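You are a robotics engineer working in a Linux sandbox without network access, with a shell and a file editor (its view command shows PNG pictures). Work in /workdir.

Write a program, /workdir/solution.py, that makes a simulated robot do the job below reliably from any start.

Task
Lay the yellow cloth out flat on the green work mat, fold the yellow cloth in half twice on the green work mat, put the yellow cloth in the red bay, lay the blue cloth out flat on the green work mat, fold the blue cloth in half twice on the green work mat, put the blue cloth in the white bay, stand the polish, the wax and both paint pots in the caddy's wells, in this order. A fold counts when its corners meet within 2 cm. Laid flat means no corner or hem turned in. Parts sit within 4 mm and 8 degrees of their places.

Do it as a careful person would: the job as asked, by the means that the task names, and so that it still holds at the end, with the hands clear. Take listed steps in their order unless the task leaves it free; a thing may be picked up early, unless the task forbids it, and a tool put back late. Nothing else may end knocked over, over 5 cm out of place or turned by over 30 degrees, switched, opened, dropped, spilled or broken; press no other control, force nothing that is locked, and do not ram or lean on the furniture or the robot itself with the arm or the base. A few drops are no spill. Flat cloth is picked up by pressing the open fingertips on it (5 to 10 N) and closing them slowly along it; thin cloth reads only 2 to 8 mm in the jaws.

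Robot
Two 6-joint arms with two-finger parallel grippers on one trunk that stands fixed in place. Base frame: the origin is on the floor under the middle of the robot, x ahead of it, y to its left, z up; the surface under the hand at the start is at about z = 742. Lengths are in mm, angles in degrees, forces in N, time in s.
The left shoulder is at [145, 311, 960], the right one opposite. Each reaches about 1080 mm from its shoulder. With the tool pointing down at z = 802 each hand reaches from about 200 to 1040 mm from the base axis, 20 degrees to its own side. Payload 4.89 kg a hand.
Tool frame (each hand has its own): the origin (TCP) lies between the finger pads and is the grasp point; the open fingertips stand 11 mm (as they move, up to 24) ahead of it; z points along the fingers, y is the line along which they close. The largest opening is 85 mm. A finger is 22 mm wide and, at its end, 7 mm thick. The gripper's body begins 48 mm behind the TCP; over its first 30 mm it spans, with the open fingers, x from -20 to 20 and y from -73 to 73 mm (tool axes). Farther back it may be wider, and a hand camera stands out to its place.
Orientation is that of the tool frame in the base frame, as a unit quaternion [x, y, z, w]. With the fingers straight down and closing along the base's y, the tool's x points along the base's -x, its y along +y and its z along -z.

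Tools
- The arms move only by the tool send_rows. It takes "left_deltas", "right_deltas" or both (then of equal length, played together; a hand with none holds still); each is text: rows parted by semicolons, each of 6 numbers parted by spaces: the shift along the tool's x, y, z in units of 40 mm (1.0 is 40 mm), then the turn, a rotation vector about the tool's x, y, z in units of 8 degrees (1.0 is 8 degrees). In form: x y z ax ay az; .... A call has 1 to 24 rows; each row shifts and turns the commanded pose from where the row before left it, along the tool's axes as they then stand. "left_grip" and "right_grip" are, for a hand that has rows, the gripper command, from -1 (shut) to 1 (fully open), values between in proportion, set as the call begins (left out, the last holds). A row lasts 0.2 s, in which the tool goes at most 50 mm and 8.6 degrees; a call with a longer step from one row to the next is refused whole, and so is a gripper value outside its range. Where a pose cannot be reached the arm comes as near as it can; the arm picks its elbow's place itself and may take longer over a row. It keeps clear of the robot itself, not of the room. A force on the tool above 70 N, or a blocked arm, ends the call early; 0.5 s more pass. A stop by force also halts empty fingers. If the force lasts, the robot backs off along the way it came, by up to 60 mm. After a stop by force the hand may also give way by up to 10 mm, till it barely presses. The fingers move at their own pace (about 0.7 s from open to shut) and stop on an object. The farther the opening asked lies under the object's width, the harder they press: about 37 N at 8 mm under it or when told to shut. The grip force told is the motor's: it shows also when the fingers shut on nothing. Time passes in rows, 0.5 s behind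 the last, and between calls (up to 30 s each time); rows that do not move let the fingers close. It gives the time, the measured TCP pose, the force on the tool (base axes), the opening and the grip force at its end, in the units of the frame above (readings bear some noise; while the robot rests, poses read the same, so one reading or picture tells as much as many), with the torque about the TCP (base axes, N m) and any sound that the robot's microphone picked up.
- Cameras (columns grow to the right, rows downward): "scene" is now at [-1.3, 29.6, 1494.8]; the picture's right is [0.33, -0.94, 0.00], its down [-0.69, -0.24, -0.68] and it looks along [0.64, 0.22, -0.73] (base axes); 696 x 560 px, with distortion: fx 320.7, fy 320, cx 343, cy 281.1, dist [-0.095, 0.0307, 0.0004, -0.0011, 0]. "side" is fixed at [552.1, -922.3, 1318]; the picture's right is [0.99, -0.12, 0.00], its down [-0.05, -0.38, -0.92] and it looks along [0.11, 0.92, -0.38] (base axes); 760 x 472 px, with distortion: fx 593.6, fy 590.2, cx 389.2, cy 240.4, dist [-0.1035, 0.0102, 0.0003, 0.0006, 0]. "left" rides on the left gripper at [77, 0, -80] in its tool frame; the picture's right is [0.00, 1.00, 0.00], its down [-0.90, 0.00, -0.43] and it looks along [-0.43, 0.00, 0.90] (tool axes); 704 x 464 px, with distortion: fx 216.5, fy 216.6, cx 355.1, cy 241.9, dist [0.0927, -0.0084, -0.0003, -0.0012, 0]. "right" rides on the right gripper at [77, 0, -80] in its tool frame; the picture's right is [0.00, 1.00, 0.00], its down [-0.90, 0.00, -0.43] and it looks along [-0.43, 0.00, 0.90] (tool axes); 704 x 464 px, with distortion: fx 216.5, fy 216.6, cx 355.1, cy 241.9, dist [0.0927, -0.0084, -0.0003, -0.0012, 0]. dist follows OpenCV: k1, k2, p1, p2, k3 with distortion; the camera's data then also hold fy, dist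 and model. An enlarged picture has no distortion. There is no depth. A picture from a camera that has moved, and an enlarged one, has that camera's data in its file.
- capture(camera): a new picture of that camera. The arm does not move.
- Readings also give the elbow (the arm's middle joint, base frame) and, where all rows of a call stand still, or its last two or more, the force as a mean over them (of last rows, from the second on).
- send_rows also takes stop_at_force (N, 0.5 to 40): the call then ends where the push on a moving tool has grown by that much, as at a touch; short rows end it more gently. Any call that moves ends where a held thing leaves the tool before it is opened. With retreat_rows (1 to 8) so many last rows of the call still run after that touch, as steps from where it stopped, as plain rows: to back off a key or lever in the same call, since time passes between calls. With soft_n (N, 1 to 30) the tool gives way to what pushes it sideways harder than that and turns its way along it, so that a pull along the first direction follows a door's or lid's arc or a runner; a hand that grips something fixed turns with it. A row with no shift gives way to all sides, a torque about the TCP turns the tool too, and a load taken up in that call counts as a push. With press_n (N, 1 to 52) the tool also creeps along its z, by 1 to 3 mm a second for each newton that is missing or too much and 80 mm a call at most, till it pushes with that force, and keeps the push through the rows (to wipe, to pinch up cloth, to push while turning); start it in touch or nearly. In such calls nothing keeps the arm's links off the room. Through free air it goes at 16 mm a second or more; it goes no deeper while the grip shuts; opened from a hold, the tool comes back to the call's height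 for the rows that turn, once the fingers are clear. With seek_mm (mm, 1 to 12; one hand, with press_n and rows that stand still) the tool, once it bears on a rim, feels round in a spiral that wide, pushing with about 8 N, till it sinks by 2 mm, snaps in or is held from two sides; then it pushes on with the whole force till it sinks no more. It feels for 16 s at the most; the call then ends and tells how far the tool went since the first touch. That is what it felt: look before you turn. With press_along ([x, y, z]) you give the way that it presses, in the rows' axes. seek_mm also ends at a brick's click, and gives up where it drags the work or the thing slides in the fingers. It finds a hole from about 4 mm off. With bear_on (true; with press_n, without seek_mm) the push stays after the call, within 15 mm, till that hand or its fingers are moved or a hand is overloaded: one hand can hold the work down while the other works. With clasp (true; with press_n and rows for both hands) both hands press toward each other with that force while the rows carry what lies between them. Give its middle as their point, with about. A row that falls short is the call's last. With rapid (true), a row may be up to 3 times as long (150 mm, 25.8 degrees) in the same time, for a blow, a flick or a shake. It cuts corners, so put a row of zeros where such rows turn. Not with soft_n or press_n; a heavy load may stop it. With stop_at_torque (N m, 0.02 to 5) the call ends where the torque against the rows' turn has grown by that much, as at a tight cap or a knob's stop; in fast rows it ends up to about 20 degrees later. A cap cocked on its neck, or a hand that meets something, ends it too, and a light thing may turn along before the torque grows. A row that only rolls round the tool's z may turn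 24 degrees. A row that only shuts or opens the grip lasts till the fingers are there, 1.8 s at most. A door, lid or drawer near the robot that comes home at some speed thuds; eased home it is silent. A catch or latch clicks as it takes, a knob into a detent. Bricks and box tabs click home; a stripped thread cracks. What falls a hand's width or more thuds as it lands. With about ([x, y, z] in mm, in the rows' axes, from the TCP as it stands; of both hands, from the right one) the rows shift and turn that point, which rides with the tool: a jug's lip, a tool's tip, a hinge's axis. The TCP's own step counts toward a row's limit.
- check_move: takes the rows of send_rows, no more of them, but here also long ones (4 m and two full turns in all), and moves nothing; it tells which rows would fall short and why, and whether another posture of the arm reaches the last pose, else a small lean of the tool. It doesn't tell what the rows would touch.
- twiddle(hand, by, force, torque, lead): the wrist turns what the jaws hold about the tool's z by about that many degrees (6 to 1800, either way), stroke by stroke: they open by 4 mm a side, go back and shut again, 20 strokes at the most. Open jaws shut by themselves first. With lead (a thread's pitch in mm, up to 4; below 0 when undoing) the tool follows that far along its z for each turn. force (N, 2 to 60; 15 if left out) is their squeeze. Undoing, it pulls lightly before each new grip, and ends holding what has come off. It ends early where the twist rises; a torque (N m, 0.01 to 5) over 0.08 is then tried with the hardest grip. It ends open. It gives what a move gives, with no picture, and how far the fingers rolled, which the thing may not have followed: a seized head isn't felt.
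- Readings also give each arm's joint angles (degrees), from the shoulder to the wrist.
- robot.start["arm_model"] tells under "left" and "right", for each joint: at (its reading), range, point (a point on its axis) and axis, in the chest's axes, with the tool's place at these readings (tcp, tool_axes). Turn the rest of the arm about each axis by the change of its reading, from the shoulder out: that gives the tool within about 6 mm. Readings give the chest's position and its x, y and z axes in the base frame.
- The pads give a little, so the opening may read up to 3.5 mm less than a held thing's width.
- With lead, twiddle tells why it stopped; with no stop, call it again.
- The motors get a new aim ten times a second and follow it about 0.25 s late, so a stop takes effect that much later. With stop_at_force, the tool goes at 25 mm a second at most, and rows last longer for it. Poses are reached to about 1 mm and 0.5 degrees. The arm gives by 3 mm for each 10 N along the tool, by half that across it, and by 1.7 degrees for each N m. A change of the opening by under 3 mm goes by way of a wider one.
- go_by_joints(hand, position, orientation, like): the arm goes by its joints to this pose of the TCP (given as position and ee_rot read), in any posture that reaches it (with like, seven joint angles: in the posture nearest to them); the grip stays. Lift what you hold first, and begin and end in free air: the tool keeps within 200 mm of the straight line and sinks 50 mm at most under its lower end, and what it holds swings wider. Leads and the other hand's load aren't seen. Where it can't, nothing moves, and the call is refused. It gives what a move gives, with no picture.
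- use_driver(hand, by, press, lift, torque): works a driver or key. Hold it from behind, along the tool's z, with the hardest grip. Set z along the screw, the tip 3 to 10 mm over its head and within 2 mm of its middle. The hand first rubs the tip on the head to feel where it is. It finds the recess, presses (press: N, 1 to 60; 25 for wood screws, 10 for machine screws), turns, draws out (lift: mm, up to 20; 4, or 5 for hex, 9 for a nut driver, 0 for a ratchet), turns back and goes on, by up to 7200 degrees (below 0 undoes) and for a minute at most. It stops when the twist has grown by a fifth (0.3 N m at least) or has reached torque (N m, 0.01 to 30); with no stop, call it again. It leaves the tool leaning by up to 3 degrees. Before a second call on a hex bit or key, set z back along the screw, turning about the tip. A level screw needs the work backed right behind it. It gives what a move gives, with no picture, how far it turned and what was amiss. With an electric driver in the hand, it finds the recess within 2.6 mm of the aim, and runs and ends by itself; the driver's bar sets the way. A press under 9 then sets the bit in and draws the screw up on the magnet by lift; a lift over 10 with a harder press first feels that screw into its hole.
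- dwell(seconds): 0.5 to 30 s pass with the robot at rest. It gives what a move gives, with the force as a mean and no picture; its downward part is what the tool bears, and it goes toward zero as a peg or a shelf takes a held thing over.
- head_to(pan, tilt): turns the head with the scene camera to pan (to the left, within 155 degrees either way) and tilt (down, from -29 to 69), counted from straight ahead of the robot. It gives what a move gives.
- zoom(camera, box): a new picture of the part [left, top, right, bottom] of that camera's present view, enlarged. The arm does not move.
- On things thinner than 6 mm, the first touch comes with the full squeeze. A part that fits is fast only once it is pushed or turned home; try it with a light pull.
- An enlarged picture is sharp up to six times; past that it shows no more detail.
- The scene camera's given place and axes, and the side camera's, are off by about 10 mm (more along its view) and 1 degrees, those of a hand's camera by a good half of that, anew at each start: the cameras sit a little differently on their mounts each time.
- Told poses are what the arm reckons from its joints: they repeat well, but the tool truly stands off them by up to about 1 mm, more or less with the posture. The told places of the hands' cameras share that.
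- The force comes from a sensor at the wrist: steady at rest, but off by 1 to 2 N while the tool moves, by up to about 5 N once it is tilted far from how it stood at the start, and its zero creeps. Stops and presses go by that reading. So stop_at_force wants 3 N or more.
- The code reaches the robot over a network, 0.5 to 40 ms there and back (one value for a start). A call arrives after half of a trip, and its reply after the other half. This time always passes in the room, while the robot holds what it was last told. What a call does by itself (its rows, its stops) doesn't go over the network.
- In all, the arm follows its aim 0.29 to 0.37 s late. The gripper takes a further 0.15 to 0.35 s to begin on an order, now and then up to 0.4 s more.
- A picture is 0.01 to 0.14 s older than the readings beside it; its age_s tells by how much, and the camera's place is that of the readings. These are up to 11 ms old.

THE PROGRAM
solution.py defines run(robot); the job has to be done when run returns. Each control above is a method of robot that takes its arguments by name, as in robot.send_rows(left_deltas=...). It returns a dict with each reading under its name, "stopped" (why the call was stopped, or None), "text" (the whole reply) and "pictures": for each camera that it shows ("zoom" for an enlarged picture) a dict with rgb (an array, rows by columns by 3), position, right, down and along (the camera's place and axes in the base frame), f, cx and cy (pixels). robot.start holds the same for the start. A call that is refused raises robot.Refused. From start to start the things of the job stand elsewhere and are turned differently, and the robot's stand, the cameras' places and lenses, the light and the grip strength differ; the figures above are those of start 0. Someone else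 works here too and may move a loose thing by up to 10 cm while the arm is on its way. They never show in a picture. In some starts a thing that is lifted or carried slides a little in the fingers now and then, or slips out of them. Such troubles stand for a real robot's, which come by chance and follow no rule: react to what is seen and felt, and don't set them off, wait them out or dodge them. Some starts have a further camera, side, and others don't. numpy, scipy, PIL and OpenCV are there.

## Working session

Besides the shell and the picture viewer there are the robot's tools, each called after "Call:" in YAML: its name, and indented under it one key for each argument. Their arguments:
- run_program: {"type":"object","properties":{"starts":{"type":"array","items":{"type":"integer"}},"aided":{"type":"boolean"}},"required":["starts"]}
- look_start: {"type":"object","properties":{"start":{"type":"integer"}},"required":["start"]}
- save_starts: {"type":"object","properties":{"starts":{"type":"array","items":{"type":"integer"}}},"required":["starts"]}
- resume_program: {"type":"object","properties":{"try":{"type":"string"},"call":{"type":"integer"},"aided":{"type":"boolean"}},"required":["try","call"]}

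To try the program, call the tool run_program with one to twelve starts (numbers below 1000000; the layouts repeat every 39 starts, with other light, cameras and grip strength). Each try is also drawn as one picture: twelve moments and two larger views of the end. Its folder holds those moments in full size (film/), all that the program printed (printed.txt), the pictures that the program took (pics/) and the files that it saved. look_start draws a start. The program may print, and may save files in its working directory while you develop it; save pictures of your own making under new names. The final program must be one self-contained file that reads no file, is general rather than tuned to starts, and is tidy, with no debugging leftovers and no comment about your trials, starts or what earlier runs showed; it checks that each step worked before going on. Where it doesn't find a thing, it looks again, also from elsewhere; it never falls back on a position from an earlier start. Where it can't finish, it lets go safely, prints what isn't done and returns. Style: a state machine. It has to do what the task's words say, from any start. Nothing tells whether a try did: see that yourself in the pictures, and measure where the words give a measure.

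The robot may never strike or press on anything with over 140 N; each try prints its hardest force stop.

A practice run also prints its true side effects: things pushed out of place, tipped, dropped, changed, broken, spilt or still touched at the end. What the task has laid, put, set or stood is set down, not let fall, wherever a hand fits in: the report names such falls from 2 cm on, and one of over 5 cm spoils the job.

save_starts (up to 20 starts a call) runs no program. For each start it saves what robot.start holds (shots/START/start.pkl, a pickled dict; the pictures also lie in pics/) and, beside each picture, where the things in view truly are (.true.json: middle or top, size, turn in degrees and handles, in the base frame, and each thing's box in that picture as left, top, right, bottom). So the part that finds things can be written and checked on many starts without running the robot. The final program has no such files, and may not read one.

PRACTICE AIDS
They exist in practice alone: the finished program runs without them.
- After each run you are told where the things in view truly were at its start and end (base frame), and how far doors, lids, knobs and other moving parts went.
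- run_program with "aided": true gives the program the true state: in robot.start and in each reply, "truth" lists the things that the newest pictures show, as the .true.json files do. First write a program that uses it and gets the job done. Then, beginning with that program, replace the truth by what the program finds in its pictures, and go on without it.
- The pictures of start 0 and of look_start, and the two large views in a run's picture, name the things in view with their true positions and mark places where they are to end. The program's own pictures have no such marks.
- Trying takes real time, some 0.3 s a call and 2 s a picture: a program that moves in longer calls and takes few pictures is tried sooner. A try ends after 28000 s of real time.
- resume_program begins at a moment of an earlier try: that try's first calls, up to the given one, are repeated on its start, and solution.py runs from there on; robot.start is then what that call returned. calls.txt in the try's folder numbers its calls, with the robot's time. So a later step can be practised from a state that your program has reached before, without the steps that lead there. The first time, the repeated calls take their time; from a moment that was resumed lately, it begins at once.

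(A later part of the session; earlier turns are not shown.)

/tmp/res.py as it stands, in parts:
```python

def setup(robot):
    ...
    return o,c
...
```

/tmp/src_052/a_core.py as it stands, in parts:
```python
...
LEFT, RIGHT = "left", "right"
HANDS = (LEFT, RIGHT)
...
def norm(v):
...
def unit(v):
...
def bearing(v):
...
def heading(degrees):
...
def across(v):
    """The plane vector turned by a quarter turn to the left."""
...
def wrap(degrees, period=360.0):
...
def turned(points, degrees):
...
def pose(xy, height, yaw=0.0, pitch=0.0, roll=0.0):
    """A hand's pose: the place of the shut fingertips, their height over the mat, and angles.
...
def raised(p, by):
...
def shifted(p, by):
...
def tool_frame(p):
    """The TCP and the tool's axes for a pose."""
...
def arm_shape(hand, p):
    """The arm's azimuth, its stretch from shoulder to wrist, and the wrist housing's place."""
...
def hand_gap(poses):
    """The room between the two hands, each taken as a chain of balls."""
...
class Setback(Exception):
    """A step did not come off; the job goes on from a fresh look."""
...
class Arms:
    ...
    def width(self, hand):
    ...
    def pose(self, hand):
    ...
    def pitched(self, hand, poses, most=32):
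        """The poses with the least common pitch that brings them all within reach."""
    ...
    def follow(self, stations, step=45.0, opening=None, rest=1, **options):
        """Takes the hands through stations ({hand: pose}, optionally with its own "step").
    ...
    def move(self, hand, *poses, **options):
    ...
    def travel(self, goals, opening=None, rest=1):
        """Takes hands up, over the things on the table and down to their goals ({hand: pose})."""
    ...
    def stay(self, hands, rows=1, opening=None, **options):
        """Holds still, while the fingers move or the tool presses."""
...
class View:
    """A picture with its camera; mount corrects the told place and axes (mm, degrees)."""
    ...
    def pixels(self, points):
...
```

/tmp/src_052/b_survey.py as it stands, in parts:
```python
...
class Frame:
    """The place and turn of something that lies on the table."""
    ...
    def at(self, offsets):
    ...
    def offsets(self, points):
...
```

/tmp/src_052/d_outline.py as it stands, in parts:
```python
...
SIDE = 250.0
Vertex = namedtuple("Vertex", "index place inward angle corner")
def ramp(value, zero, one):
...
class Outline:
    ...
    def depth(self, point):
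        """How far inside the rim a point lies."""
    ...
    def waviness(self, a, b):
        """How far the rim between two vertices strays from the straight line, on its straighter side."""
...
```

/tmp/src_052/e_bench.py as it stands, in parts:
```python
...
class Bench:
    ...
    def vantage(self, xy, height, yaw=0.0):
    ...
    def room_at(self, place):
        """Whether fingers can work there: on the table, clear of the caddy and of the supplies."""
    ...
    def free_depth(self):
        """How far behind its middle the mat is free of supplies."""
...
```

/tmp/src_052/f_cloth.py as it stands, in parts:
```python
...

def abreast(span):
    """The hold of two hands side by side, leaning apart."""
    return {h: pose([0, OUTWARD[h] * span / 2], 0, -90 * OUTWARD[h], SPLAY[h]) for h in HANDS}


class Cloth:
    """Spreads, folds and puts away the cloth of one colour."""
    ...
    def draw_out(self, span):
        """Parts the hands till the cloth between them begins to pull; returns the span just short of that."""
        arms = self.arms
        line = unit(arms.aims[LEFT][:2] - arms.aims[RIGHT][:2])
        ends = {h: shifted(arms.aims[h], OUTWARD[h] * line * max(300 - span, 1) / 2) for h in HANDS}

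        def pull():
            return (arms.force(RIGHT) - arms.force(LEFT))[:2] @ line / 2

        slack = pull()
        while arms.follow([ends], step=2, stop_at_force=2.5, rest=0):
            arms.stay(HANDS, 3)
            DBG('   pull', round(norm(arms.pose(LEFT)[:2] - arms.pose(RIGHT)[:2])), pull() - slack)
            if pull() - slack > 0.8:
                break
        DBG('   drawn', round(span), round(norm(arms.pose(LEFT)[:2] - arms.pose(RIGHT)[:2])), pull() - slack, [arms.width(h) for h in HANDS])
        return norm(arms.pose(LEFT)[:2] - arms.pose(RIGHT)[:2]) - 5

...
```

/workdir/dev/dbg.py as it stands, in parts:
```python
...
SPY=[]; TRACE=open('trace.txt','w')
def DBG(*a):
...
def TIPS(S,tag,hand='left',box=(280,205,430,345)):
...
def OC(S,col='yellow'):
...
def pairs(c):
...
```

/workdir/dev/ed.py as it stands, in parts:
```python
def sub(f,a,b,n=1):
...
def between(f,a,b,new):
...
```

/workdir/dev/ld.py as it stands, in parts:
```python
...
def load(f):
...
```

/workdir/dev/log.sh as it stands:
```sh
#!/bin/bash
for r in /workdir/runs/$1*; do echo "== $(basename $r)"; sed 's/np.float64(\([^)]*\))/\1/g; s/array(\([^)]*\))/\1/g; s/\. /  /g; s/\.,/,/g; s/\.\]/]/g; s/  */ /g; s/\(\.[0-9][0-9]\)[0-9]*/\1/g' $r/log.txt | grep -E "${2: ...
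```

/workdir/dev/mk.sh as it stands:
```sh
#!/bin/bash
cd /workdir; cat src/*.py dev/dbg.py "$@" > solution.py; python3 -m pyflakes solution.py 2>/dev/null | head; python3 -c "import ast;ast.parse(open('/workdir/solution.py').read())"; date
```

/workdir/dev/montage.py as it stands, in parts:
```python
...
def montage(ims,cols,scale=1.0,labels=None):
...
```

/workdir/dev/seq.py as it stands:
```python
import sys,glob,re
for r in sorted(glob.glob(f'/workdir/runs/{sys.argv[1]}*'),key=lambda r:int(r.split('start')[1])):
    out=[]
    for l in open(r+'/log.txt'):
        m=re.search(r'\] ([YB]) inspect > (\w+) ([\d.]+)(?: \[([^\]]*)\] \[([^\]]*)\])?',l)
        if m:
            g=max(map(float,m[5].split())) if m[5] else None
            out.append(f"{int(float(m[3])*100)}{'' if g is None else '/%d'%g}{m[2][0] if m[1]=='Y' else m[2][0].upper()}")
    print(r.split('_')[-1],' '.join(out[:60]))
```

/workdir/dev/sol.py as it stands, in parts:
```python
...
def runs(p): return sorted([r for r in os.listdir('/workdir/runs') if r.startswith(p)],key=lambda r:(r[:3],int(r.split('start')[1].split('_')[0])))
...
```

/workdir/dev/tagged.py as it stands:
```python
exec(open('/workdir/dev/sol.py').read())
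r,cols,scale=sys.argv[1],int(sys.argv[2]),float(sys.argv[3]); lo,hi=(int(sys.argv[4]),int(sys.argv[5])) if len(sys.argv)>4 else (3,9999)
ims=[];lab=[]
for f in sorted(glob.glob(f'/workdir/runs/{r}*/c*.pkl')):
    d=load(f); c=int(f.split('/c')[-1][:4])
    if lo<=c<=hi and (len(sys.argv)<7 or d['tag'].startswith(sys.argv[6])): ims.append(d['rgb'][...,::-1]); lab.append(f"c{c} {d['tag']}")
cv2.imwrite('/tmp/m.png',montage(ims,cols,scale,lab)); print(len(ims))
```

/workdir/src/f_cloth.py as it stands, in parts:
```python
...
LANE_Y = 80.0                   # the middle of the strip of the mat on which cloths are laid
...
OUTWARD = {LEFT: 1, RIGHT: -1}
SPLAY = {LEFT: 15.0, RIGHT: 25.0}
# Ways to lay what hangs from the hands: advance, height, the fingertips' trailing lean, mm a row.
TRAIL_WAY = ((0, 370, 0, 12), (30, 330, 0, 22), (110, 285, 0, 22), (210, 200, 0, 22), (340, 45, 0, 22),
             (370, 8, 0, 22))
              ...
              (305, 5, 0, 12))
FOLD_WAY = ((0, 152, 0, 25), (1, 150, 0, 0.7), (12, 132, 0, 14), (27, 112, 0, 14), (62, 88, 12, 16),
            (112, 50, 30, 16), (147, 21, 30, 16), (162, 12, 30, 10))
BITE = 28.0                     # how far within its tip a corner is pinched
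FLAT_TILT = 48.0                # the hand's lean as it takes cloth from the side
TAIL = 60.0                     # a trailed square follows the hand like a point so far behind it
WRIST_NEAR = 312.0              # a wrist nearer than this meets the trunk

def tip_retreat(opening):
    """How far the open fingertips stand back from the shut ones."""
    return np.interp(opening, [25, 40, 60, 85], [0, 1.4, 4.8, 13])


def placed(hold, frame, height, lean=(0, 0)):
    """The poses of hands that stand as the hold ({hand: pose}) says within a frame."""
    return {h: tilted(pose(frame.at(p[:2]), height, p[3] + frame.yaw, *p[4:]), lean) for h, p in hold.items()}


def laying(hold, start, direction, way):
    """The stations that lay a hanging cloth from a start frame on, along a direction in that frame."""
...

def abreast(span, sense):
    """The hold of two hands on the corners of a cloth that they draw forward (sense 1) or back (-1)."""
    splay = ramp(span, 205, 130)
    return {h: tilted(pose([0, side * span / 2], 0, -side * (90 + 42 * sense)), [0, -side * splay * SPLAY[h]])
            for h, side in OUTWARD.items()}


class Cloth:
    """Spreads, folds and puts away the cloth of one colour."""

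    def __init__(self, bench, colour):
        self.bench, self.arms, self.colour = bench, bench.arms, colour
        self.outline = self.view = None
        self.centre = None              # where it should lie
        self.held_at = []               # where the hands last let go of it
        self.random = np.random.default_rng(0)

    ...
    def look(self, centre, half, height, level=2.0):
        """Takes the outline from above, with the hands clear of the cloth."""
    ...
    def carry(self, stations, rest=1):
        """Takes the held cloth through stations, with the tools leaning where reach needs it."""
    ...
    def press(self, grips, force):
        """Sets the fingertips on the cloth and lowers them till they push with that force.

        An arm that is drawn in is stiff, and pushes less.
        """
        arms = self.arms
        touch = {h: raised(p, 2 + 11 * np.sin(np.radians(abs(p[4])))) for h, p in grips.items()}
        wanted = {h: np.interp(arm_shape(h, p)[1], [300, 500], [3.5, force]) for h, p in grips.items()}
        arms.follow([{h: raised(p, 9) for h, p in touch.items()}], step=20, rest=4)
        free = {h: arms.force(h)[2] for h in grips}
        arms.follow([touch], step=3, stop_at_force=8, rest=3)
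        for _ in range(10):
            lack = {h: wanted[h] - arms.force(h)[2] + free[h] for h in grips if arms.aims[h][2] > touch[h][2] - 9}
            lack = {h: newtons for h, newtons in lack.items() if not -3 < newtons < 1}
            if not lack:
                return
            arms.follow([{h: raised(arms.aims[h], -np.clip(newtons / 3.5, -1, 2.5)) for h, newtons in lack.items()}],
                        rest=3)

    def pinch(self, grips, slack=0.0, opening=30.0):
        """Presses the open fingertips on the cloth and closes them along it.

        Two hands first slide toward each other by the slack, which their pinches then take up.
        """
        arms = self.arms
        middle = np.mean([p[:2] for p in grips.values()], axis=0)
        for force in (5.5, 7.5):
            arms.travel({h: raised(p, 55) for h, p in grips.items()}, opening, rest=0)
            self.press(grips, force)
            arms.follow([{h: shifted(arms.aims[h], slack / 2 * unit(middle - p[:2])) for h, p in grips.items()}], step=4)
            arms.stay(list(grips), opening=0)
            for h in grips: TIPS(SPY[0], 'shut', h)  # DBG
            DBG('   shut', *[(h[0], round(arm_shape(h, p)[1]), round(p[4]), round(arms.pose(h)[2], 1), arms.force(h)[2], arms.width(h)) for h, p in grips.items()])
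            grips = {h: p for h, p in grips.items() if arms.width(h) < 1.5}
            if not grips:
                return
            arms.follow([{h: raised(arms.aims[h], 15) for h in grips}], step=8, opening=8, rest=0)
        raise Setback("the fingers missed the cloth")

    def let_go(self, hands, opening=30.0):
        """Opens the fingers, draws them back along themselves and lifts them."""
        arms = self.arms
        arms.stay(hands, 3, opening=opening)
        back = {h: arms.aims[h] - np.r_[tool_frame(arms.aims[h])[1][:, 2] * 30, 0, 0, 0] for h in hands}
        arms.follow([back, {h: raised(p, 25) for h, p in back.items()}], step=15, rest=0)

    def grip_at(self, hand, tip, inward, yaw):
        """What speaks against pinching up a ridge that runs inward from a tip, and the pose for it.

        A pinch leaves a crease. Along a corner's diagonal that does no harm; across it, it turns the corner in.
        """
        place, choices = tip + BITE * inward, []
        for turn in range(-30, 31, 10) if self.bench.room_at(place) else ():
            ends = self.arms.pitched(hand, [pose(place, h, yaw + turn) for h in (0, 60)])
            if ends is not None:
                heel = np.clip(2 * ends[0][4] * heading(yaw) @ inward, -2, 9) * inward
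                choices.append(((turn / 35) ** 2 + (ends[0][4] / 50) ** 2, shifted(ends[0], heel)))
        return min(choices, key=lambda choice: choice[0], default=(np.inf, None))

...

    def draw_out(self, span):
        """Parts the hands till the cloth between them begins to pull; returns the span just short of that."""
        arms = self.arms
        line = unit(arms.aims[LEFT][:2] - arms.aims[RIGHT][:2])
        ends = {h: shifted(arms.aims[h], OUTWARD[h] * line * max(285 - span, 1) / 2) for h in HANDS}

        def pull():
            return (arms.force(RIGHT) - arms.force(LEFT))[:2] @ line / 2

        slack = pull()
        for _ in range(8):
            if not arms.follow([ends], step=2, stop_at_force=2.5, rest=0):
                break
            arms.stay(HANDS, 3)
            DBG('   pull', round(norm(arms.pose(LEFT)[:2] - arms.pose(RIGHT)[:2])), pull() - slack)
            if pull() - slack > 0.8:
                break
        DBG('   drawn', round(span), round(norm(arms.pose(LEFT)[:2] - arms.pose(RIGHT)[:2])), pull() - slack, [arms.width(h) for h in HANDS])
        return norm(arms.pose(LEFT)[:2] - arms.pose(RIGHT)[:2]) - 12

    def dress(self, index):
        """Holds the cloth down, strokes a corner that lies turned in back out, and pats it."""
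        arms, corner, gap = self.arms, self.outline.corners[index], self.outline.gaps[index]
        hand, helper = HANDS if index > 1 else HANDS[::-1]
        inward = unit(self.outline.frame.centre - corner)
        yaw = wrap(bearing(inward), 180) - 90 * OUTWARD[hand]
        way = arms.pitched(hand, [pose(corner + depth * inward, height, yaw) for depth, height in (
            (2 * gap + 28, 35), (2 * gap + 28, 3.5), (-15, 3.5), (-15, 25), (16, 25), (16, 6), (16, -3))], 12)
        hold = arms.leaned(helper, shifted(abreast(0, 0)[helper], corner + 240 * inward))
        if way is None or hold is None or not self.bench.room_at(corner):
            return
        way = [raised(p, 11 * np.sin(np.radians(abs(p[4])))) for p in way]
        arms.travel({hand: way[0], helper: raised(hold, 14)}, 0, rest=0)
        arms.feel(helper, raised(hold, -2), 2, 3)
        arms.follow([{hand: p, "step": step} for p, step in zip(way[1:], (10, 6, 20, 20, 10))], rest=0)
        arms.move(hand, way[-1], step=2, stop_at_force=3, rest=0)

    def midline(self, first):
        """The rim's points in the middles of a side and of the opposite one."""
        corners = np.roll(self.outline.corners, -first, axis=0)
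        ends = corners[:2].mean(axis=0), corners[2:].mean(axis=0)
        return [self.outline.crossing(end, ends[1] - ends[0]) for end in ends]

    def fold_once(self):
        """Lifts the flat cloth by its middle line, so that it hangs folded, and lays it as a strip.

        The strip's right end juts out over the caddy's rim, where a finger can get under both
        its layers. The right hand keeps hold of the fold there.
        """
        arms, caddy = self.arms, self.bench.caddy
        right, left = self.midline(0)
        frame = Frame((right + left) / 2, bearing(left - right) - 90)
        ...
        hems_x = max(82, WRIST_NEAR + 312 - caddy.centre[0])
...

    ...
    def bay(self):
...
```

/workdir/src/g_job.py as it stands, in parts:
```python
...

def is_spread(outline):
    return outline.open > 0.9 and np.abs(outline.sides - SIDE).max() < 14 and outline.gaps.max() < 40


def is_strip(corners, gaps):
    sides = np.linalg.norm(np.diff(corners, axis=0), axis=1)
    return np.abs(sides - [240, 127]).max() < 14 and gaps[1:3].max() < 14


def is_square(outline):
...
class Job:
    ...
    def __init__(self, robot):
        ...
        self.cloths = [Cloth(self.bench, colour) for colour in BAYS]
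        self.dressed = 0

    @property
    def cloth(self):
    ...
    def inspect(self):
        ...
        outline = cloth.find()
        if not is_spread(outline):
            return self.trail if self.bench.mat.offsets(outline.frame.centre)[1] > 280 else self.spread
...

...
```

View /tmp/m.png

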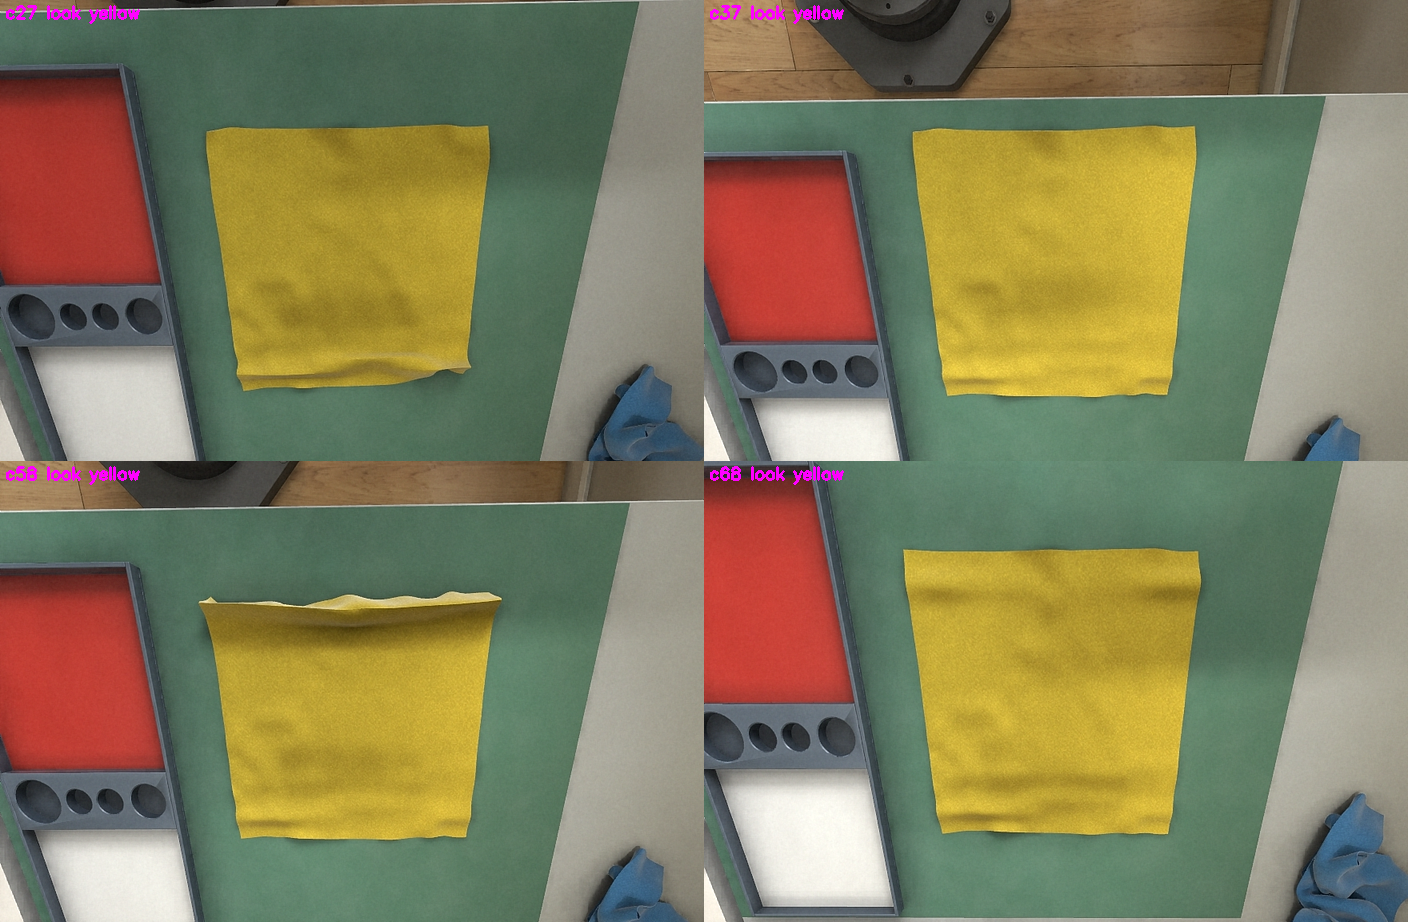

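```bash
cd /workdir && cat > /tmp/p.py <<'EOF'
exec(open('/workdir/dev/ed.py').read())
F='f_cloth.py'
between(F,'TRAIL_WAY =','FOLD_WAY =','''TRAIL_WAY = ((0, 370, 0, 12), (30, 330, 0, 22), (110, 285, 0, 22), (210, 200, 0, 22), (340, 50, -15, 22),
             (370, 20, -15, 22))
SPREAD_WAY = ((0, 280, 0, 12), (25, 237, 0, 15), (75, 192, 0, 18), (165, 117, -8, 22), (270, 32, -15, 22),
              (305, 18, -15, 12))
''')
sub(F,'BITE = 28.0                     # how far within its tip a corner is pinched\n','')
between(F,'def abreast(','class Cloth','''def abreast(span):
    """The hold of two hands side by side, leaning apart where they are close."""
    return {h: pose([0, side * span / 2], 0, -90 * side, SPLAY[h] * ramp(span, 205, 130)) for h, side in OUTWARD.items()}


''')
between(F,'    def pinch(','    def let_go(','''    def pinch(self, grips):
        """Presses the open fingertips on the cloth and closes them along it."""
        arms = self.arms
        arms.travel({h: raised(p, 55) for h, p in grips.items()}, 30, rest=0)
        for force in (5.5, 8.0):
            self.press(grips, force)
            IMB(self, grips, 1)  # DBG
            arms.stay(list(grips), opening=0)
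            DBG('   shut', *[(h[0], round(arm_shape(h, p)[1]), round(p[4]), round(arms.pose(h)[2], 1), arms.force(h)[2], self.imb[h], arms.width(h)) for h, p in grips.items()])
            grips = {h: p for h, p in grips.items() if arms.width(h) < 1.8}
            if not grips:
                return
            for h in grips: TIPS(SPY[0], 'miss', h)  # DBG
            arms.follow([{h: raised(p, 25) for h, p in grips.items()}], step=8, opening=30, rest=0)
        raise Setback("the fingers missed the cloth")

''')
sub(F,"        arms.follow([touch], step=3","        IMB(self, grips, 0)  # DBG\n        arms.follow([touch], step=3")
sub(F,"[300, 500], [3.5, force])","[300, 500], [0.7 * force, force])")
between(F,'def tip_retreat(','def placed(','')
between(F,'    def grip_at(','    def draw_out(','''    def grip_at(self, hand, vertex, side, facing):
        """What speaks against pinching at a vertex, along its hem on one side (1 or -1), and the pose for it.

        A pinch leaves a crease. Along a hem that does no harm; across a corner it turns the corner in.
        """
        square, choices = ramp(vertex.angle, 50, 80), []
        place = vertex.place + (34 - 7 * square) * turned(vertex.inward, -16 * side * square)
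        yaw = facing + wrap(bearing(vertex.inward) + side * (15 + 30 * square) - facing, 180)
        for turn in range(-20, 21, 10) if self.bench.room_at(place) else ():
            ends = self.arms.pitched(hand, [pose(place, h, yaw + turn) for h in (0, 60)])
            if ends is not None:
                heel = np.clip(ends[0][4], -8, 8) * heading(yaw + turn)
                choices.append(((turn / 25) ** 2 + (ends[0][4] / 50) ** 2,
                                shifted(ends[0], heel * (heel @ vertex.inward > 0))))
        return min(choices, key=lambda choice: choice[0], default=(np.inf, None))

    def choose_point(self):
        """The best grip for the left hand alone (at a likely corner, else anywhere), and its vertex."""
        outline, choices = self.outline, []
        spots = list(outline.vertices)
        for place in outline.rim[::40]:
            inward = unit(outline.frame.centre - place)
            spots += [Vertex(0, place + depth * inward, inward, 0, -0.55 - depth / 100) for depth in (0, 35)]
        for spot, side in itertools.product(spots, (1, -1)):
            cost, grip = self.grip_at(LEFT, spot, side, 0)
            if grip is not None and outline.depth(grip[:2]) > 5:
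                choices.append((spot.corner - cost + self.random.normal(0, 0.1), grip, spot))
        if not choices:
            raise Setback(f"the {self.colour} cloth is out of reach")
        return max(choices, key=lambda choice: choice[0])[1:]

    def trail(self, grip, vertex):
        """Lifts the cloth by one point till it hangs, and trails it out across the mat."""
        mat = self.bench.mat
        start = Frame(mat.at([-30, 330]), mat.yaw + 7)
        hold = {LEFT: pose([0, 0], 0, np.clip(wrap(grip[3] + 90 - bearing(vertex.inward)), -135, 135))}
        self.pinch({LEFT: grip})
        self.centre, self.held_at, self.sense = start.at([0, -225]), [], 0
        self.carry([{LEFT: pose(grip[:2] + share * (start.centre - grip[:2]), height, grip[3]), "step": step}
                    for share, height, step in ((0.1, 120, 25), (0.6, 370, 35))], rest=0)
        self.carry(laying(hold, start, [0, -1], TRAIL_WAY))
        self.let_go([LEFT])

    def choose_pair(self):
        """The best grips for both hands, at best at the ends of a hem that hung free, and the sense to lay in.

        The sense is 1 away from the robot and -1 toward it; the cloth keeps its upper side up.
        """
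        outline, choices = self.outline, []
        for right, left in itertools.permutations(outline.vertices, 2):
            span, turn = norm(left.place - right.place), wrap(bearing(left.place - right.place) - 90)
            if span < 150 or not -80 < turn < 100:
                continue
            costs, grips = zip(*(self.grip_at(h, v, np.copysign(1, across(v.inward) @ heading(facing)), facing)
                                 for h, v, facing in ((LEFT, left, turn - 90), (RIGHT, right, turn + 90))))
            hem = ramp(outline.waviness(left, right), 25, 10) * ramp(abs(span - 240), 45, 20)
            again = sum(norm(v.place - place) < 55 for v in (left, right) for place in self.held_at)
            merit = ((left.corner + right.corner) * (1 + 0.5 * hem) + hem + min(span, 260) / 200
                     - 2 * left.corner * right.corner * ramp(span, 265, 285) - 0.5 * again ** 2
                     - sum(costs) - (turn / 150) ** 2 + self.random.normal(0, 0.1))
            if np.isfinite(merit) and hand_gap(dict(zip(HANDS, grips))) > 20:
                sense = -np.copysign(1, (left.inward + right.inward) @ heading(turn))
                choices.append((merit, dict(zip(HANDS, grips)), sense))
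        return max(choices, key=lambda choice: choice[0])[1:] if choices else None

    def spread(self, grips, sense):
        """Lifts the cloth by two points, draws it out between them and lays it on the mat."""
        mat = self.bench.mat
        line = grips[LEFT][:2] - grips[RIGHT][:2]
        middle, span, turn = grips[RIGHT][:2] + line / 2, norm(line) - 4, wrap(bearing(line) - 90 - mat.yaw)
        farthest = min(np.clip(790 - mat.centre[0], 140, 205), self.bench.free_depth() - 45)
        nearest = max(WRIST_NEAR + 45 - mat.centre[0], -230)
        start = Frame(mat.at([nearest if sense > 0 else farthest, LANE_Y]), mat.yaw)
        aloft, stations = placed(abreast(span), start, 0), []
        for share, height in ((0, 40), (0.1, 120), (0.25, 200), (0.5, 265), (0.75, 280), (1, 280)):
            frame = Frame(middle + share * (start.at([40 * sense, 0]) - middle), mat.yaw + (1 - share) * turn)
            stations.append({h: np.r_[p[:3], grips[h][3:] + share * (aloft[h][3:] - grips[h][3:])]
                             for h, p in placed(abreast(span), frame, height).items()} | {"step": 28})
        self.pinch(grips)
        self.centre, self.held_at, self.sense = start.at([205 * sense, 0]), [], 0
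        self.carry(stations, rest=3)
        if self.outline.open < 0.85:
            span = self.draw_out(span)
        self.carry(laying(abreast(span), start, [sense, 0], SPREAD_WAY))
        self.held_at, self.sense = [self.arms.aims[h][:2] for h in HANDS], sense
        self.let_go(HANDS)

''')
sub(F,"        self.random = np","        self.sense = 0                  # the sense in which it was just spread\n        self.random = np")
sub(F,"arms.pose(RIGHT)[:2]) - 12\n","arms.pose(RIGHT)[:2]) - 7\n")
sub(F,'max(285 - span, 1)','max(300 - span, 1)')
between(F,'    def dress(','    def midline(','''    def smooth(self):
        """Slides the cloth back by its trailing corners, which pulls out the pleat along the hem that was held."""
        arms, corners, back = self.arms, self.outline.corners, -60 * self.sense * heading(self.bench.mat.yaw)
        grips = {}
        for hand, corner in zip(HANDS, corners[[3, 0] if self.sense > 0 else [2, 1]]):
            p = pose(corner + 24 * unit(corners.mean(axis=0) - corner), 0, -90 * OUTWARD[hand])
            grips[hand] = (arms.pitched(hand, [p, raised(shifted(p, back), 40)]) or [p])[0]
        self.centre, self.held_at, self.sense = corners.mean(axis=0) + back, [], 0
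        arms.travel({h: raised(p, 40) for h, p in grips.items()}, 0, rest=0)
        self.press(grips, 3.0)
        ends = {h: shifted(arms.aims[h], back) for h in HANDS}
        arms.follow([ends | {"step": 8}, {h: raised(p, 30) for h, p in ends.items()}], step=15, rest=0)

''')
G='g_job.py'
between(G,'def is_spread','def is_strip','''def is_spread(outline):
    return outline.open > 0.84 and outline.sides[1::2].min() > 232 and outline.sides[::2].min() > 205


def is_flat(outline):
    return outline.open > 0.985 and np.abs(outline.sides - SIDE - 3).max() < 11 and outline.gaps.max() < 8.5


''')
between(G,'        if not is_spread(outline)','    def fold_once','''        if cloth.sense and is_spread(outline):
            return self.smooth
        if is_flat(outline):
            return self.fold_once
        return self.trail if self.bench.mat.offsets(outline.frame.centre)[1] > 280 else self.spread

    def trail(self):
        self.cloth.trail(*self.cloth.choose_point())
        return self.inspect

    def spread(self):
        choice = self.cloth.choose_pair()
        if choice is None:
            return self.trail
        self.cloth.spread(*choice)
        return self.inspect

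    def smooth(self):
        self.cloth.smooth()
        return self.inspect

''')
sub(G,'        self.dressed = 0\n','')
EOF
python3 /tmp/p.py; cat >> dev/dbg.py <<'EOF'
def IMB(C,G,k):
    A=C.arms; m={h:(tool_frame(A.pose(h))[1].T@A.readings[h+'_moment'])[0] for h in G}
    C.imb={h:round(100*(m[h]-C.imb[h])) for h in G} if k else m
EOF
sed -i 's/{m\[2\]\[0\] if m\[1\]==.Y. else m\[2\]\[0\].upper()}/{(lambda c:c if m[1]==chr(89) else c.upper())(m[2][m[2][:2]==chr(115)+chr(109)])}/' dev/seq.py
dev/log.sh 052_start10 'strip|square|bay|loop|flat'; dev/log.sh 052_start37 'strip|square|bay|loop|flat';  dev/log.sh 052_start7 'strip|square|bay|loop|flat'
cat > /tmp/t.py <<'EOF'
exec(open('/workdir/dev/sol.py').read())
import re
ims=[];lab=[]
for r in [r for p in sys.argv[1].split(',') for r in ([p] if os.path.isdir('/workdir/runs/'+p) else runs(p))]:
    st=pickle.load(open(f'/workdir/runs/{r}/state.pk','rb')); K=Frame(st[3],st[4])
    for l in open(f'/workdir/runs/{r}/log.txt'):
        if re.search('check_square >|check_bay >',l):
            c=int(l[1:].split()[0]); d=load(f'/workdir/runs/{r}/c{c:04d}_zoom.pkl'); col='blue' if 'blue' in d['tag'] else 'yellow'; t=d['truth'].get(col+' cloth'); v=View(d,st[0]); im=np.ascontiguousarray(d['rgb'][...,::-1])
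            if t:
                C=np.array(t['own_corners']); print(r,c,np.c_[K.offsets(C[:,:2]),C[:,2]-742].round().astype(int).tolist())
                for i,p in enumerate(v.pixels(C)): cv2.circle(im,tuple(p.astype(int).tolist()),3,(255,0,255),1)
            ims.append(im); lab.append(f"{r[4:]} c{c}")
cv2.imwrite('/tmp/m.png',montage(ims,int(sys.argv[2]),float(sys.argv[3]),lab))
EOF
cp /tmp/t.py dev/squares.py; python3 dev/squares.py 052_start10,052_start37,052_start7,052_start31 4 0.65
```

```text
== 052_start10
[146 287s] strip [ 79 55 86 303 -43 305] [248 128] [1 4 2] T [ 4 20] [ 85 298 3 80 63 40 79 58 21 83 301 3]
[150 294s] flat 15 64 72 2.0 27
[158 314s] Y check_square > put_away 0.27 [133 127 133 129] [1 4 4 8] T 0.27 [14 4 8 3 10 12]
[161 321s] loop 1.7
[167 336s] Y check_bay > check_bay 0.28 [130 147 155 130] [ 8 3 29 6] T 0.28 [ 9 41 38 3 36 8]
[167 336s] bay ([-84.2, -60.1], [62.9, 81.1])
== 052_start37
[141 269s] strip [ 80 62 81 307 -45 307] [245 126] [0 2 2] T [2 5] [ 85 305 1 83 306 2 84 61 22 81 65 22]
[145 280s] flat -200 65 79 2.0 14
[154 303s] Y check_square > put_away 0.27 [133 135 130 127] [2 3 9 3] T 0.26 [ 2 12 12 7 14 6]
[157 311s] loop 1.7
[163 327s] Y check_bay > check_bay 0.26 [127 141 131 120] [ 1 3 13 0] T 0.27 [ 1 7 34 28 8 27]
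[163 327s] bay ([-64, -60], [66, 78])
[440 922s] strip [ 81 54 81 304 -44 308] [250 126] [12 7 2] T [ 7 17] [ 78 65 7 76 64 24 79 292 3 78 299 1]
[444 934s] flat -200 66 71 1.7 17
[453 957s] B check_square > put_away 0.26 [129 124 122 123] [2 2 3 0] T 0.25 [14 23 5 25 22 24]
[456 965s] loop 1.7
[462 981s] B check_bay > check_bay 0.27 [132 150 145 123] [ 5 2 33 0] T 0.27 [36 27 5 34 29 28]
[462 981s] bay ([-69.1, -63 ], [69.6, 79.7])
== 052_start7
[122 237s] strip [118 74 126 309 -2 306] [235 128] [0 8 2] T [10 18] [119 303 9 121 297 1 113 62 5 121 66 21]
[126 244s] flat 15 103 91 2.0 24
[134 263s] Y check_square > put_away 0.27 [133 128 132 129] [1 2 4 7] T 0.26 [ 8 17 18 10 18 15]
[137 271s] loop 2.6
[143 287s] Y check_bay > check_bay 0.26 [127 129 129 130] [1 3 4 6] T 0.25 [ 3 22 19 7 22 8]
[143 287s] bay ([-66.1, -61 ], [64, 69])
[505 1049s] strip [126 66 127 308 3 308] [242 124] [10 5 2] T [1 8] [123 301 1 119 62 8 119 61 9 123 303 9]
[509 1056s] flat 15 111 83 8.2 30
[517 1076s] B check_square > put_away 0.26 [135 138 129 124] [ 2 7 9 12] T 0.26 [ 97 104 21 3 22 98]
[520 1083s] loop 2.3
[526 1098s] B check_bay > check_bay 0.26 [131 130 126 122] [1 5 8 2] T 0.25 [85 83 15 5 20 85]
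[526 1098s] bay ([-67, -58], [64 , 71.9])
052_start10 158 [[83, 291, 3], [86, 305, 1], [86, 301, 3], [82, 294, 3]]
052_start10 167 [[-77, 73, 8], [-75, 82, 8], [-50, 50, 5], [-79, 75, 8]]
052_start37 154 [[83, 303, 1], [81, 304, 2], [78, 316, 1], [82, 307, 7]]
052_start37 163 [[-53, 73, 5], [-54, 73, 6], [-58, 79, 6], [-49, 48, 16]]
052_start37 453 [[74, 290, 25], [62, 289, 18], [80, 289, 4], [78, 293, 1]]
052_start37 462 [[177, 47, 20], [148, 67, 26], [166, 70, 6], [165, 75, 5]]
052_start7 134 [[117, 297, 1], [120, 290, 1], [118, 292, 18], [123, 304, 5]]
052_start7 143 [[-59, 67, 7], [-57, 65, 5], [-56, 51, 22], [-54, 67, 12]]
052_start7 517 [[121, 294, 1], [73, 215, 31], [116, 309, 17], [123, 295, 3]]
052_start7 526 [[176, 63, 5], [143, -14, 21], [167, 65, 23], [175, 64, 10]]
052_start31 703 [[79, 291, 2], [83, 307, 2], [84, 305, 8], [78, 295, 3]]
052_start31 712 [[-77, 72, 8], [-76, 81, 12], [-52, 54, 5], [-79, 75, 9]]
```

View /tmp/m.png

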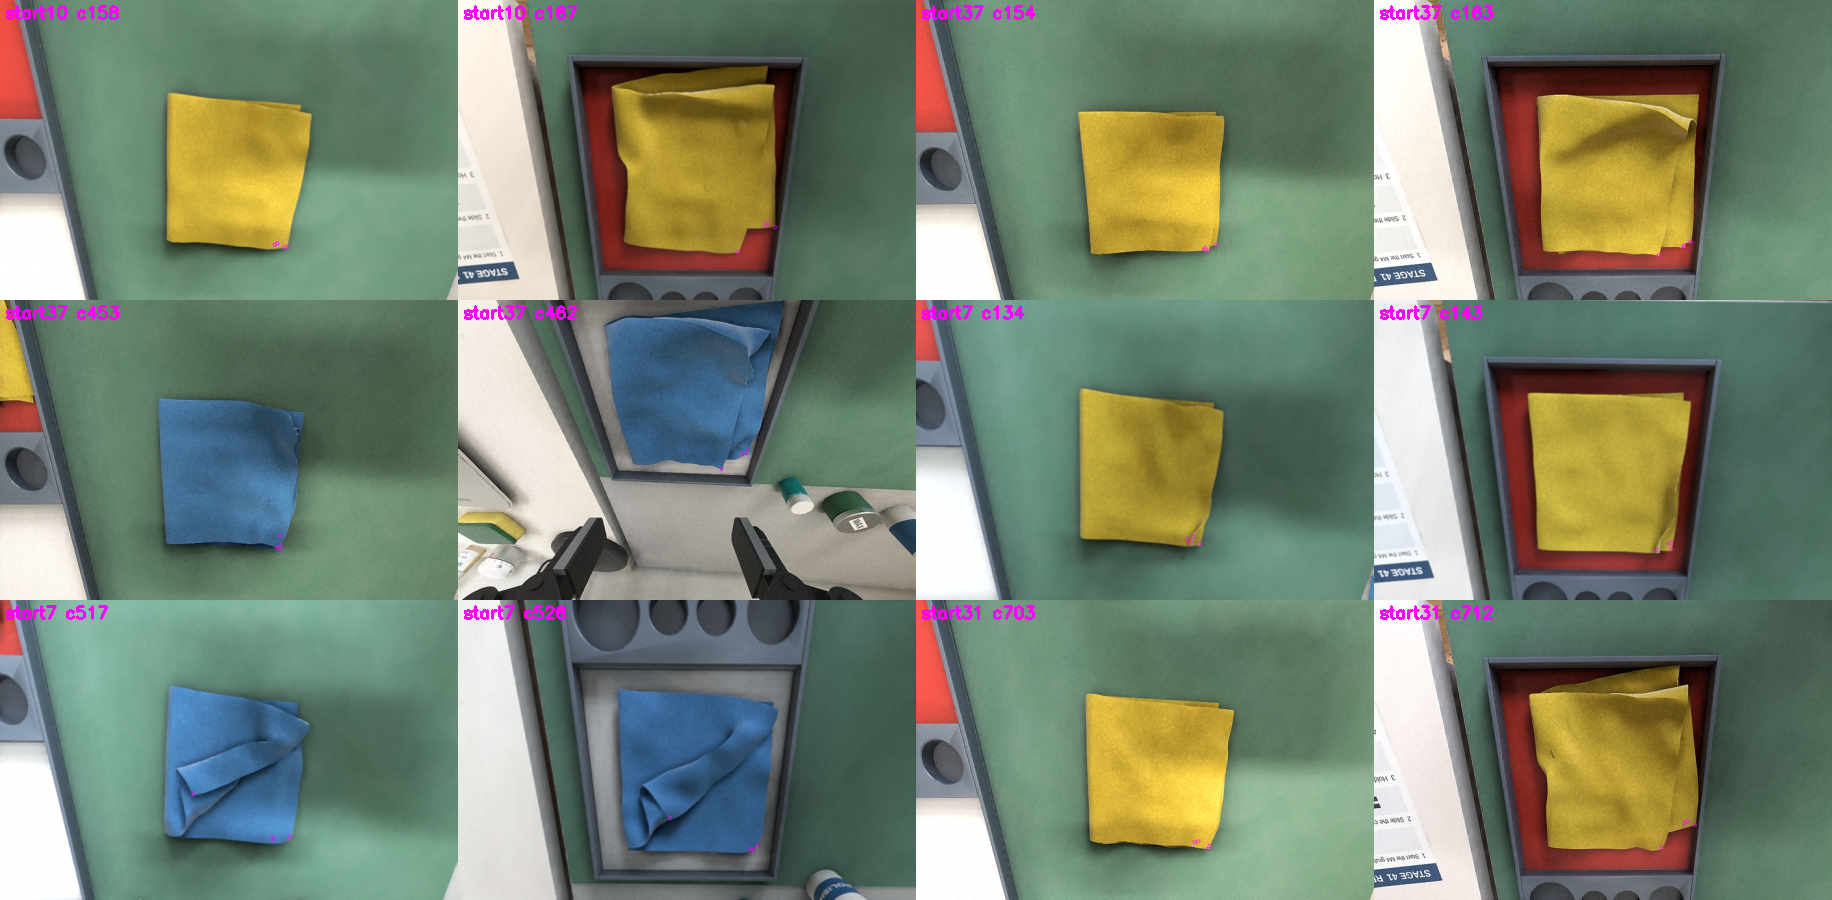

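```bash
cd /workdir && cat > dev/e34.py <<'EOF'
def SQ(S,C,tag):
    K=C.bench.caddy; TIPS(S,tag,RIGHT,(235,150,475,350)); c=OC(S,C.colour); DBG('  ',tag,C.arms.width(RIGHT),C.arms.force(RIGHT),pairs(c).max(),np.c_[K.offsets(c[:,:2]),c[:,2]].round().astype(int).tolist())
def GATHER(S,C,D,W,pin,widths):
    A=C.arms; o=C.outline; yaw=bearing(o.corners[1]-o.corners[0]); inward=heading(yaw+90); P=C.midline(0)[0]+D*inward
    def at(w,roll=None):
        roll=np.degrees(np.arcsin((pin-1.0)/(max(w,12)+7))) if roll is None else roll
        c,s=heading(roll); return pose(P-inward*c*w/2,pin-s*w/2,yaw,0,roll)
    A.travel({LEFT:C.bench.vantage(C.bench.mat.at([-40,230]),200),RIGHT:raised(at(W),25)},W,rest=0)
    A.move(RIGHT,at(W),step=5,stop_at_force=8); SQ(S,C,'down')
    for w in widths:
        A.move(RIGHT,at(max(w,5)),opening=w,rest=0)
        if w in widths[1::2] or w==0: SQ(S,C,f'w{w}')
    return A.aims[RIGHT],inward
def TOW(S,C,grip,inward,end=-40):
    A=C.arms; bay=C.bay()
    tail = grip[:2] + TAIL * inward
    knots = np.array([tail, tail - 60 * inward, bay.at([0, 170]), bay.at([0, 110])])
    shares = np.linspace(0, 1, 11)[:, None]
    tails = shares ** [0, 1, 2, 3] * (1 - shares) ** [3, 2, 1, 0] * [1, 3, 3, 1] @ knots
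    tails = np.vstack([tails, bay.at([[0, y] for y in np.linspace(90, TAIL + end, 5)])])
    stations = []
    for tail, course in zip(tails[1:], np.gradient(tails, axis=0)[1:]):
        place = tail + TAIL * unit(course)
        height = min(50, 13 + 0.8 * norm(place - grip[:2]), 19 + 0.6 * norm(tail - tails[-1]))
        tilt = min(35, np.degrees((place[0] - WRIST_NEAR) / 266) / max(-unit(course)[0], 0.01))
        stations.append({RIGHT: pose(place, height, bearing(-course) - 90, 0, tilt), "step": 12})
    stations[-1][RIGHT][5] = 28
    C.carry(stations[:3]); SQ(S,C,'up'); C.carry(stations[3:10]); SQ(S,C,'rim'); C.carry(stations[10:]); SQ(S,C,'in')
    C.let_go([RIGHT], 22); C.look(bay.centre,120,200,10); SQ(S,C,'end')
EOF
cat > /tmp/e.py <<'EOF'
def run(robot):
    S,A,B=setup(robot); C=Cloth(B,'yellow'); C.look(B.caddy.at([20,235]),130,200,6)
    TOW(S,C,*GATHER(S,C,24,32,4.5,[27,22,17,12,7,0]))
EOF
python3 dev/res.py 052_start10; dev/mk.sh /tmp/res.py dev/lib3.py dev/e34.py /tmp/e.py
```

```text
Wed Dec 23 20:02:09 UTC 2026
```

Call:
resume_program:
  try: "052_start10"
  call: 158
  aided: true

```text
start 10: the program ran to its end; ended at 347 s after 26 calls; force stops 0; side effects: none; picture: runs/062_start10/film.png
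truly, at the start (base frame, mm): yellow cloth middle [487.0, 644.0, 760.0], its own corners [[420.0, 701.0, 748.0], [458.0, 641.0, 741.0], [498.0, 550.0, 741.0], [490.0, 662.0, 797.0]], 21% lying open; green work mat top [590.0, 195.0, 742.0], turned -90.0 degrees; red bay top [489.0, 3.0, 746.0], turned -90.0 degrees; blue cloth middle [768.0, 607.0, 755.0], its own corners [[680.0, 644.0, 742.0], [732.0, 571.0, 741.0], [860.0, 538.0, 741.0], [769.0, 704.0, 744.0]], 33% lying open; white bay top [717.0, 3.0, 746.0], turned -90.0 degrees; polish bottle middle [599.0, 173.0, 786.0], turned -104.0 degrees; wax tin middle [714.0, 369.0, 760.0], turned 85.0 degrees; paint pot middle [626.0, 295.0, 762.0], turned 96.0 degrees; paint pot middle [714.0, 216.0, 762.0], turned -124.0 degrees; polishing caddy middle [603.0, 3.0, 752.0], turned -90.0 degrees; instruction sheet middle [485.0, -250.0, 750.0], its own corners [[373.0, -187.0, 750.0], [388.0, -335.0, 750.0], [597.0, -313.0, 750.0], [582.0, -166.0, 750.0]], 100% lying open
truly, at the end (base frame, mm): yellow cloth middle [492.0, 10.0, 750.0], its own corners [[551.0, 69.0, 750.0], [555.0, 71.0, 751.0], [567.0, 41.0, 747.0], [549.0, 71.0, 751.0]], 28% lying open; green work mat top [590.0, 195.0, 742.0], turned -90.0 degrees; red bay top [489.0, 3.0, 746.0], turned -90.0 degrees; blue cloth middle [768.0, 607.0, 755.0], its own corners [[680.0, 644.0, 742.0], [732.0, 571.0, 741.0], [860.0, 538.0, 741.0], [769.0, 704.0, 744.0]], 33% lying open; white bay top [717.0, 3.0, 746.0], turned -90.0 degrees; polish bottle middle [865.0, 145.0, 784.0], turned -104.0 degrees; wax tin middle [866.0, 385.0, 758.0], turned 85.0 degrees; paint pot middle [866.0, 304.0, 760.0], turned 96.0 degrees; paint pot middle [866.0, 225.0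, 760.0], turned -124.0 degrees; instruction sheet middle [485.0, -250.0, 750.0], its own corners [[373.0, -187.0, 750.0], [388.0, -335.0, 750.0], [597.0, -313.0, 750.0], [582.0, -166.0, 750.0]], 100% lying open; polishing caddy middle [603.0, 3.0, 752.0], turned -90.0 degrees; parts scale tare button middle [679.0, -405.0, 769.0], slid to -0.0 (shut 0.0, open 2.0); parts scale middle [765.0, -350.0, 759.0], turned -90.0 degrees
truly, parts that move: parts scale tare button slides from 0 (shut) to 2 (open) mm: -0 at the start, -0 to -0 on the way, -0 at the end
```

```bash
cd /workdir; dev/log.sh 062; python3 dev/tagged.py 062 5 0.55 4 999
```

```text
== 062_start10
[6 320s] down 32.5 [ 0.5 -0.2 0.5] 13 [[83, 291, 3], [86, 304, 1], [86, 301, 3], [82, 294, 3]]
[9 323s] w22 22.3 [ 0.5 -0.6 0.2] 13 [[83, 291, 3], [86, 304, 1], [86, 300, 3], [82, 294, 3]]
[12 327s] w12 10.4 [ 0.4 -0.9 -0.1] 14 [[84, 292, 3], [88, 305, 1], [91, 292, 4], [83, 295, 3]]
[15 330s] w0 2.3 [ 0.8 -1.6 1.5] 20 [[85, 294, 3], [89, 305, 1], [94, 286, 4], [84, 297, 3]]
[17 333s] up 2.3 [ 0.1 -2.5 0.6] 29 [[50, 180, 3], [58, 181, 4], [45, 155, 4], [52, 183, 3]]
[19 337s] rim 2.3 [-0.2 -0.7 -1.2] 33 [[-45, 133, 2], [-41, 138, 1], [-33, 107, 7], [-46, 134, 2]]
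[21 340s] in 2.3 [ 0.1 -1 -0.6] 35 [[-51, 65, 8], [-47, 67, 9], [-35, 37, 5], [-53, 67, 9]]
[26 347s] end 85.3 [ 0 -0.5 0.3] 35 [[-51, 65, 8], [-47, 67, 9], [-35, 37, 5], [-53, 67, 9]]
9
```

View /tmp/m.png

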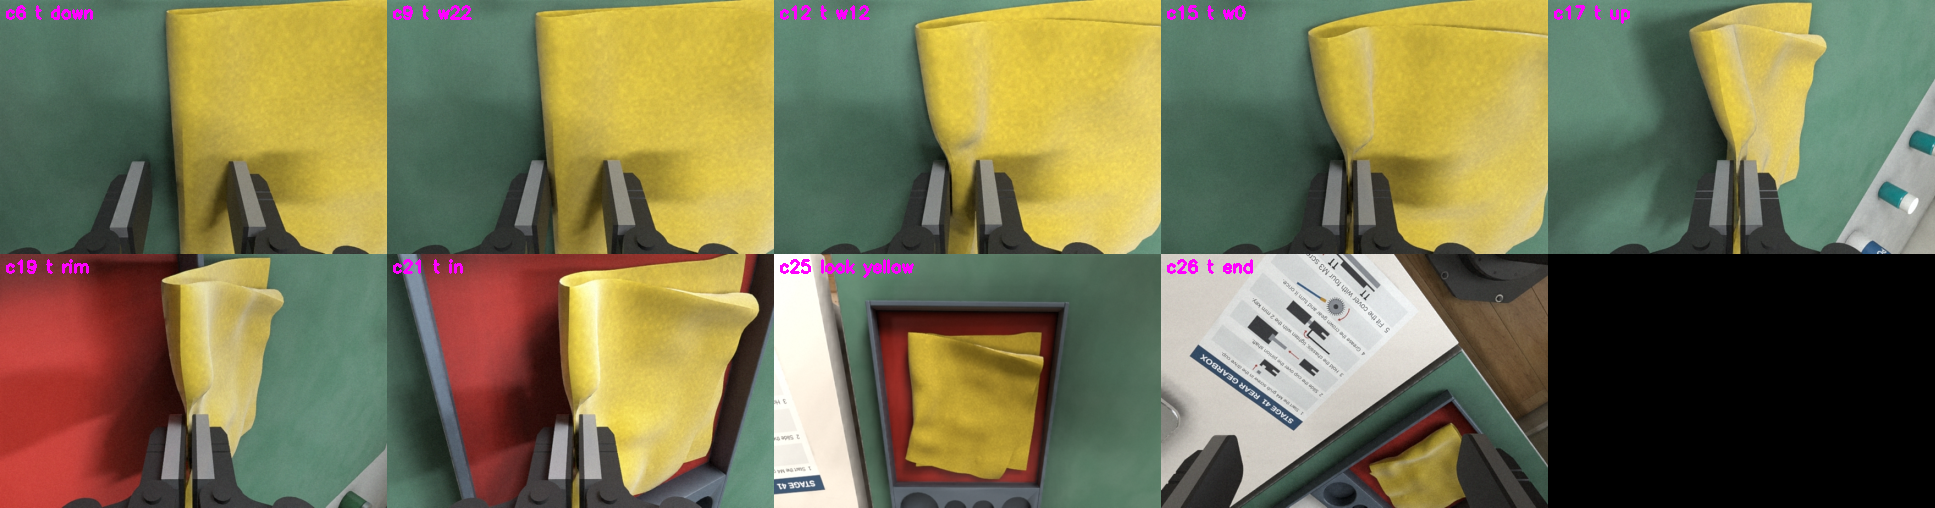

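```bash
cd /workdir && cat >> dev/e34.py <<'EOF'
def GATHER2(S,C,D,W,pin,widths):
    A=C.arms; o=C.outline; yaw=bearing(o.corners[1]-o.corners[0]); inward=heading(yaw+90); P=C.midline(0)[0]+D*inward
    def at(w):
        roll=np.degrees(np.arcsin(pin/(max(w,8)+7)))
        c,s=heading(roll); return pose(P-inward*c*w/2,s*(w/2+7),yaw,0,roll)
    A.travel({LEFT:C.bench.vantage(C.bench.mat.at([-40,230]),200),RIGHT:raised(at(W),25)},W,rest=0)
    C.press({RIGHT:at(W)},5); dz=A.aims[RIGHT][2]-at(W)[2]; DBG(dz,A.pose(RIGHT)-at(W)); SQ(S,C,'down')
    for w in widths:
        A.move(RIGHT,raised(at(max(w,5)),dz),opening=w,rest=0); SQ(S,C,f'w{w}')
    return A.aims[RIGHT],inward
EOF
sed -i 's/RIGHT,(235,150,475,350)); c=OC/RIGHT,(265,190,445,330)); c=OC/' dev/e34.py
cat > /tmp/e.py <<'EOF'
def run(robot):
    S,A,B=setup(robot); C=Cloth(B,'yellow'); C.look(B.caddy.at([20,235]),130,200,6)
    TOW(S,C,*GATHER2(S,C,22,30,2.6,[25,20,15,10,0]))
EOF
dev/mk.sh /tmp/res.py dev/lib3.py dev/e34.py /tmp/e.py
```

```text
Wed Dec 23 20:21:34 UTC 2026
```

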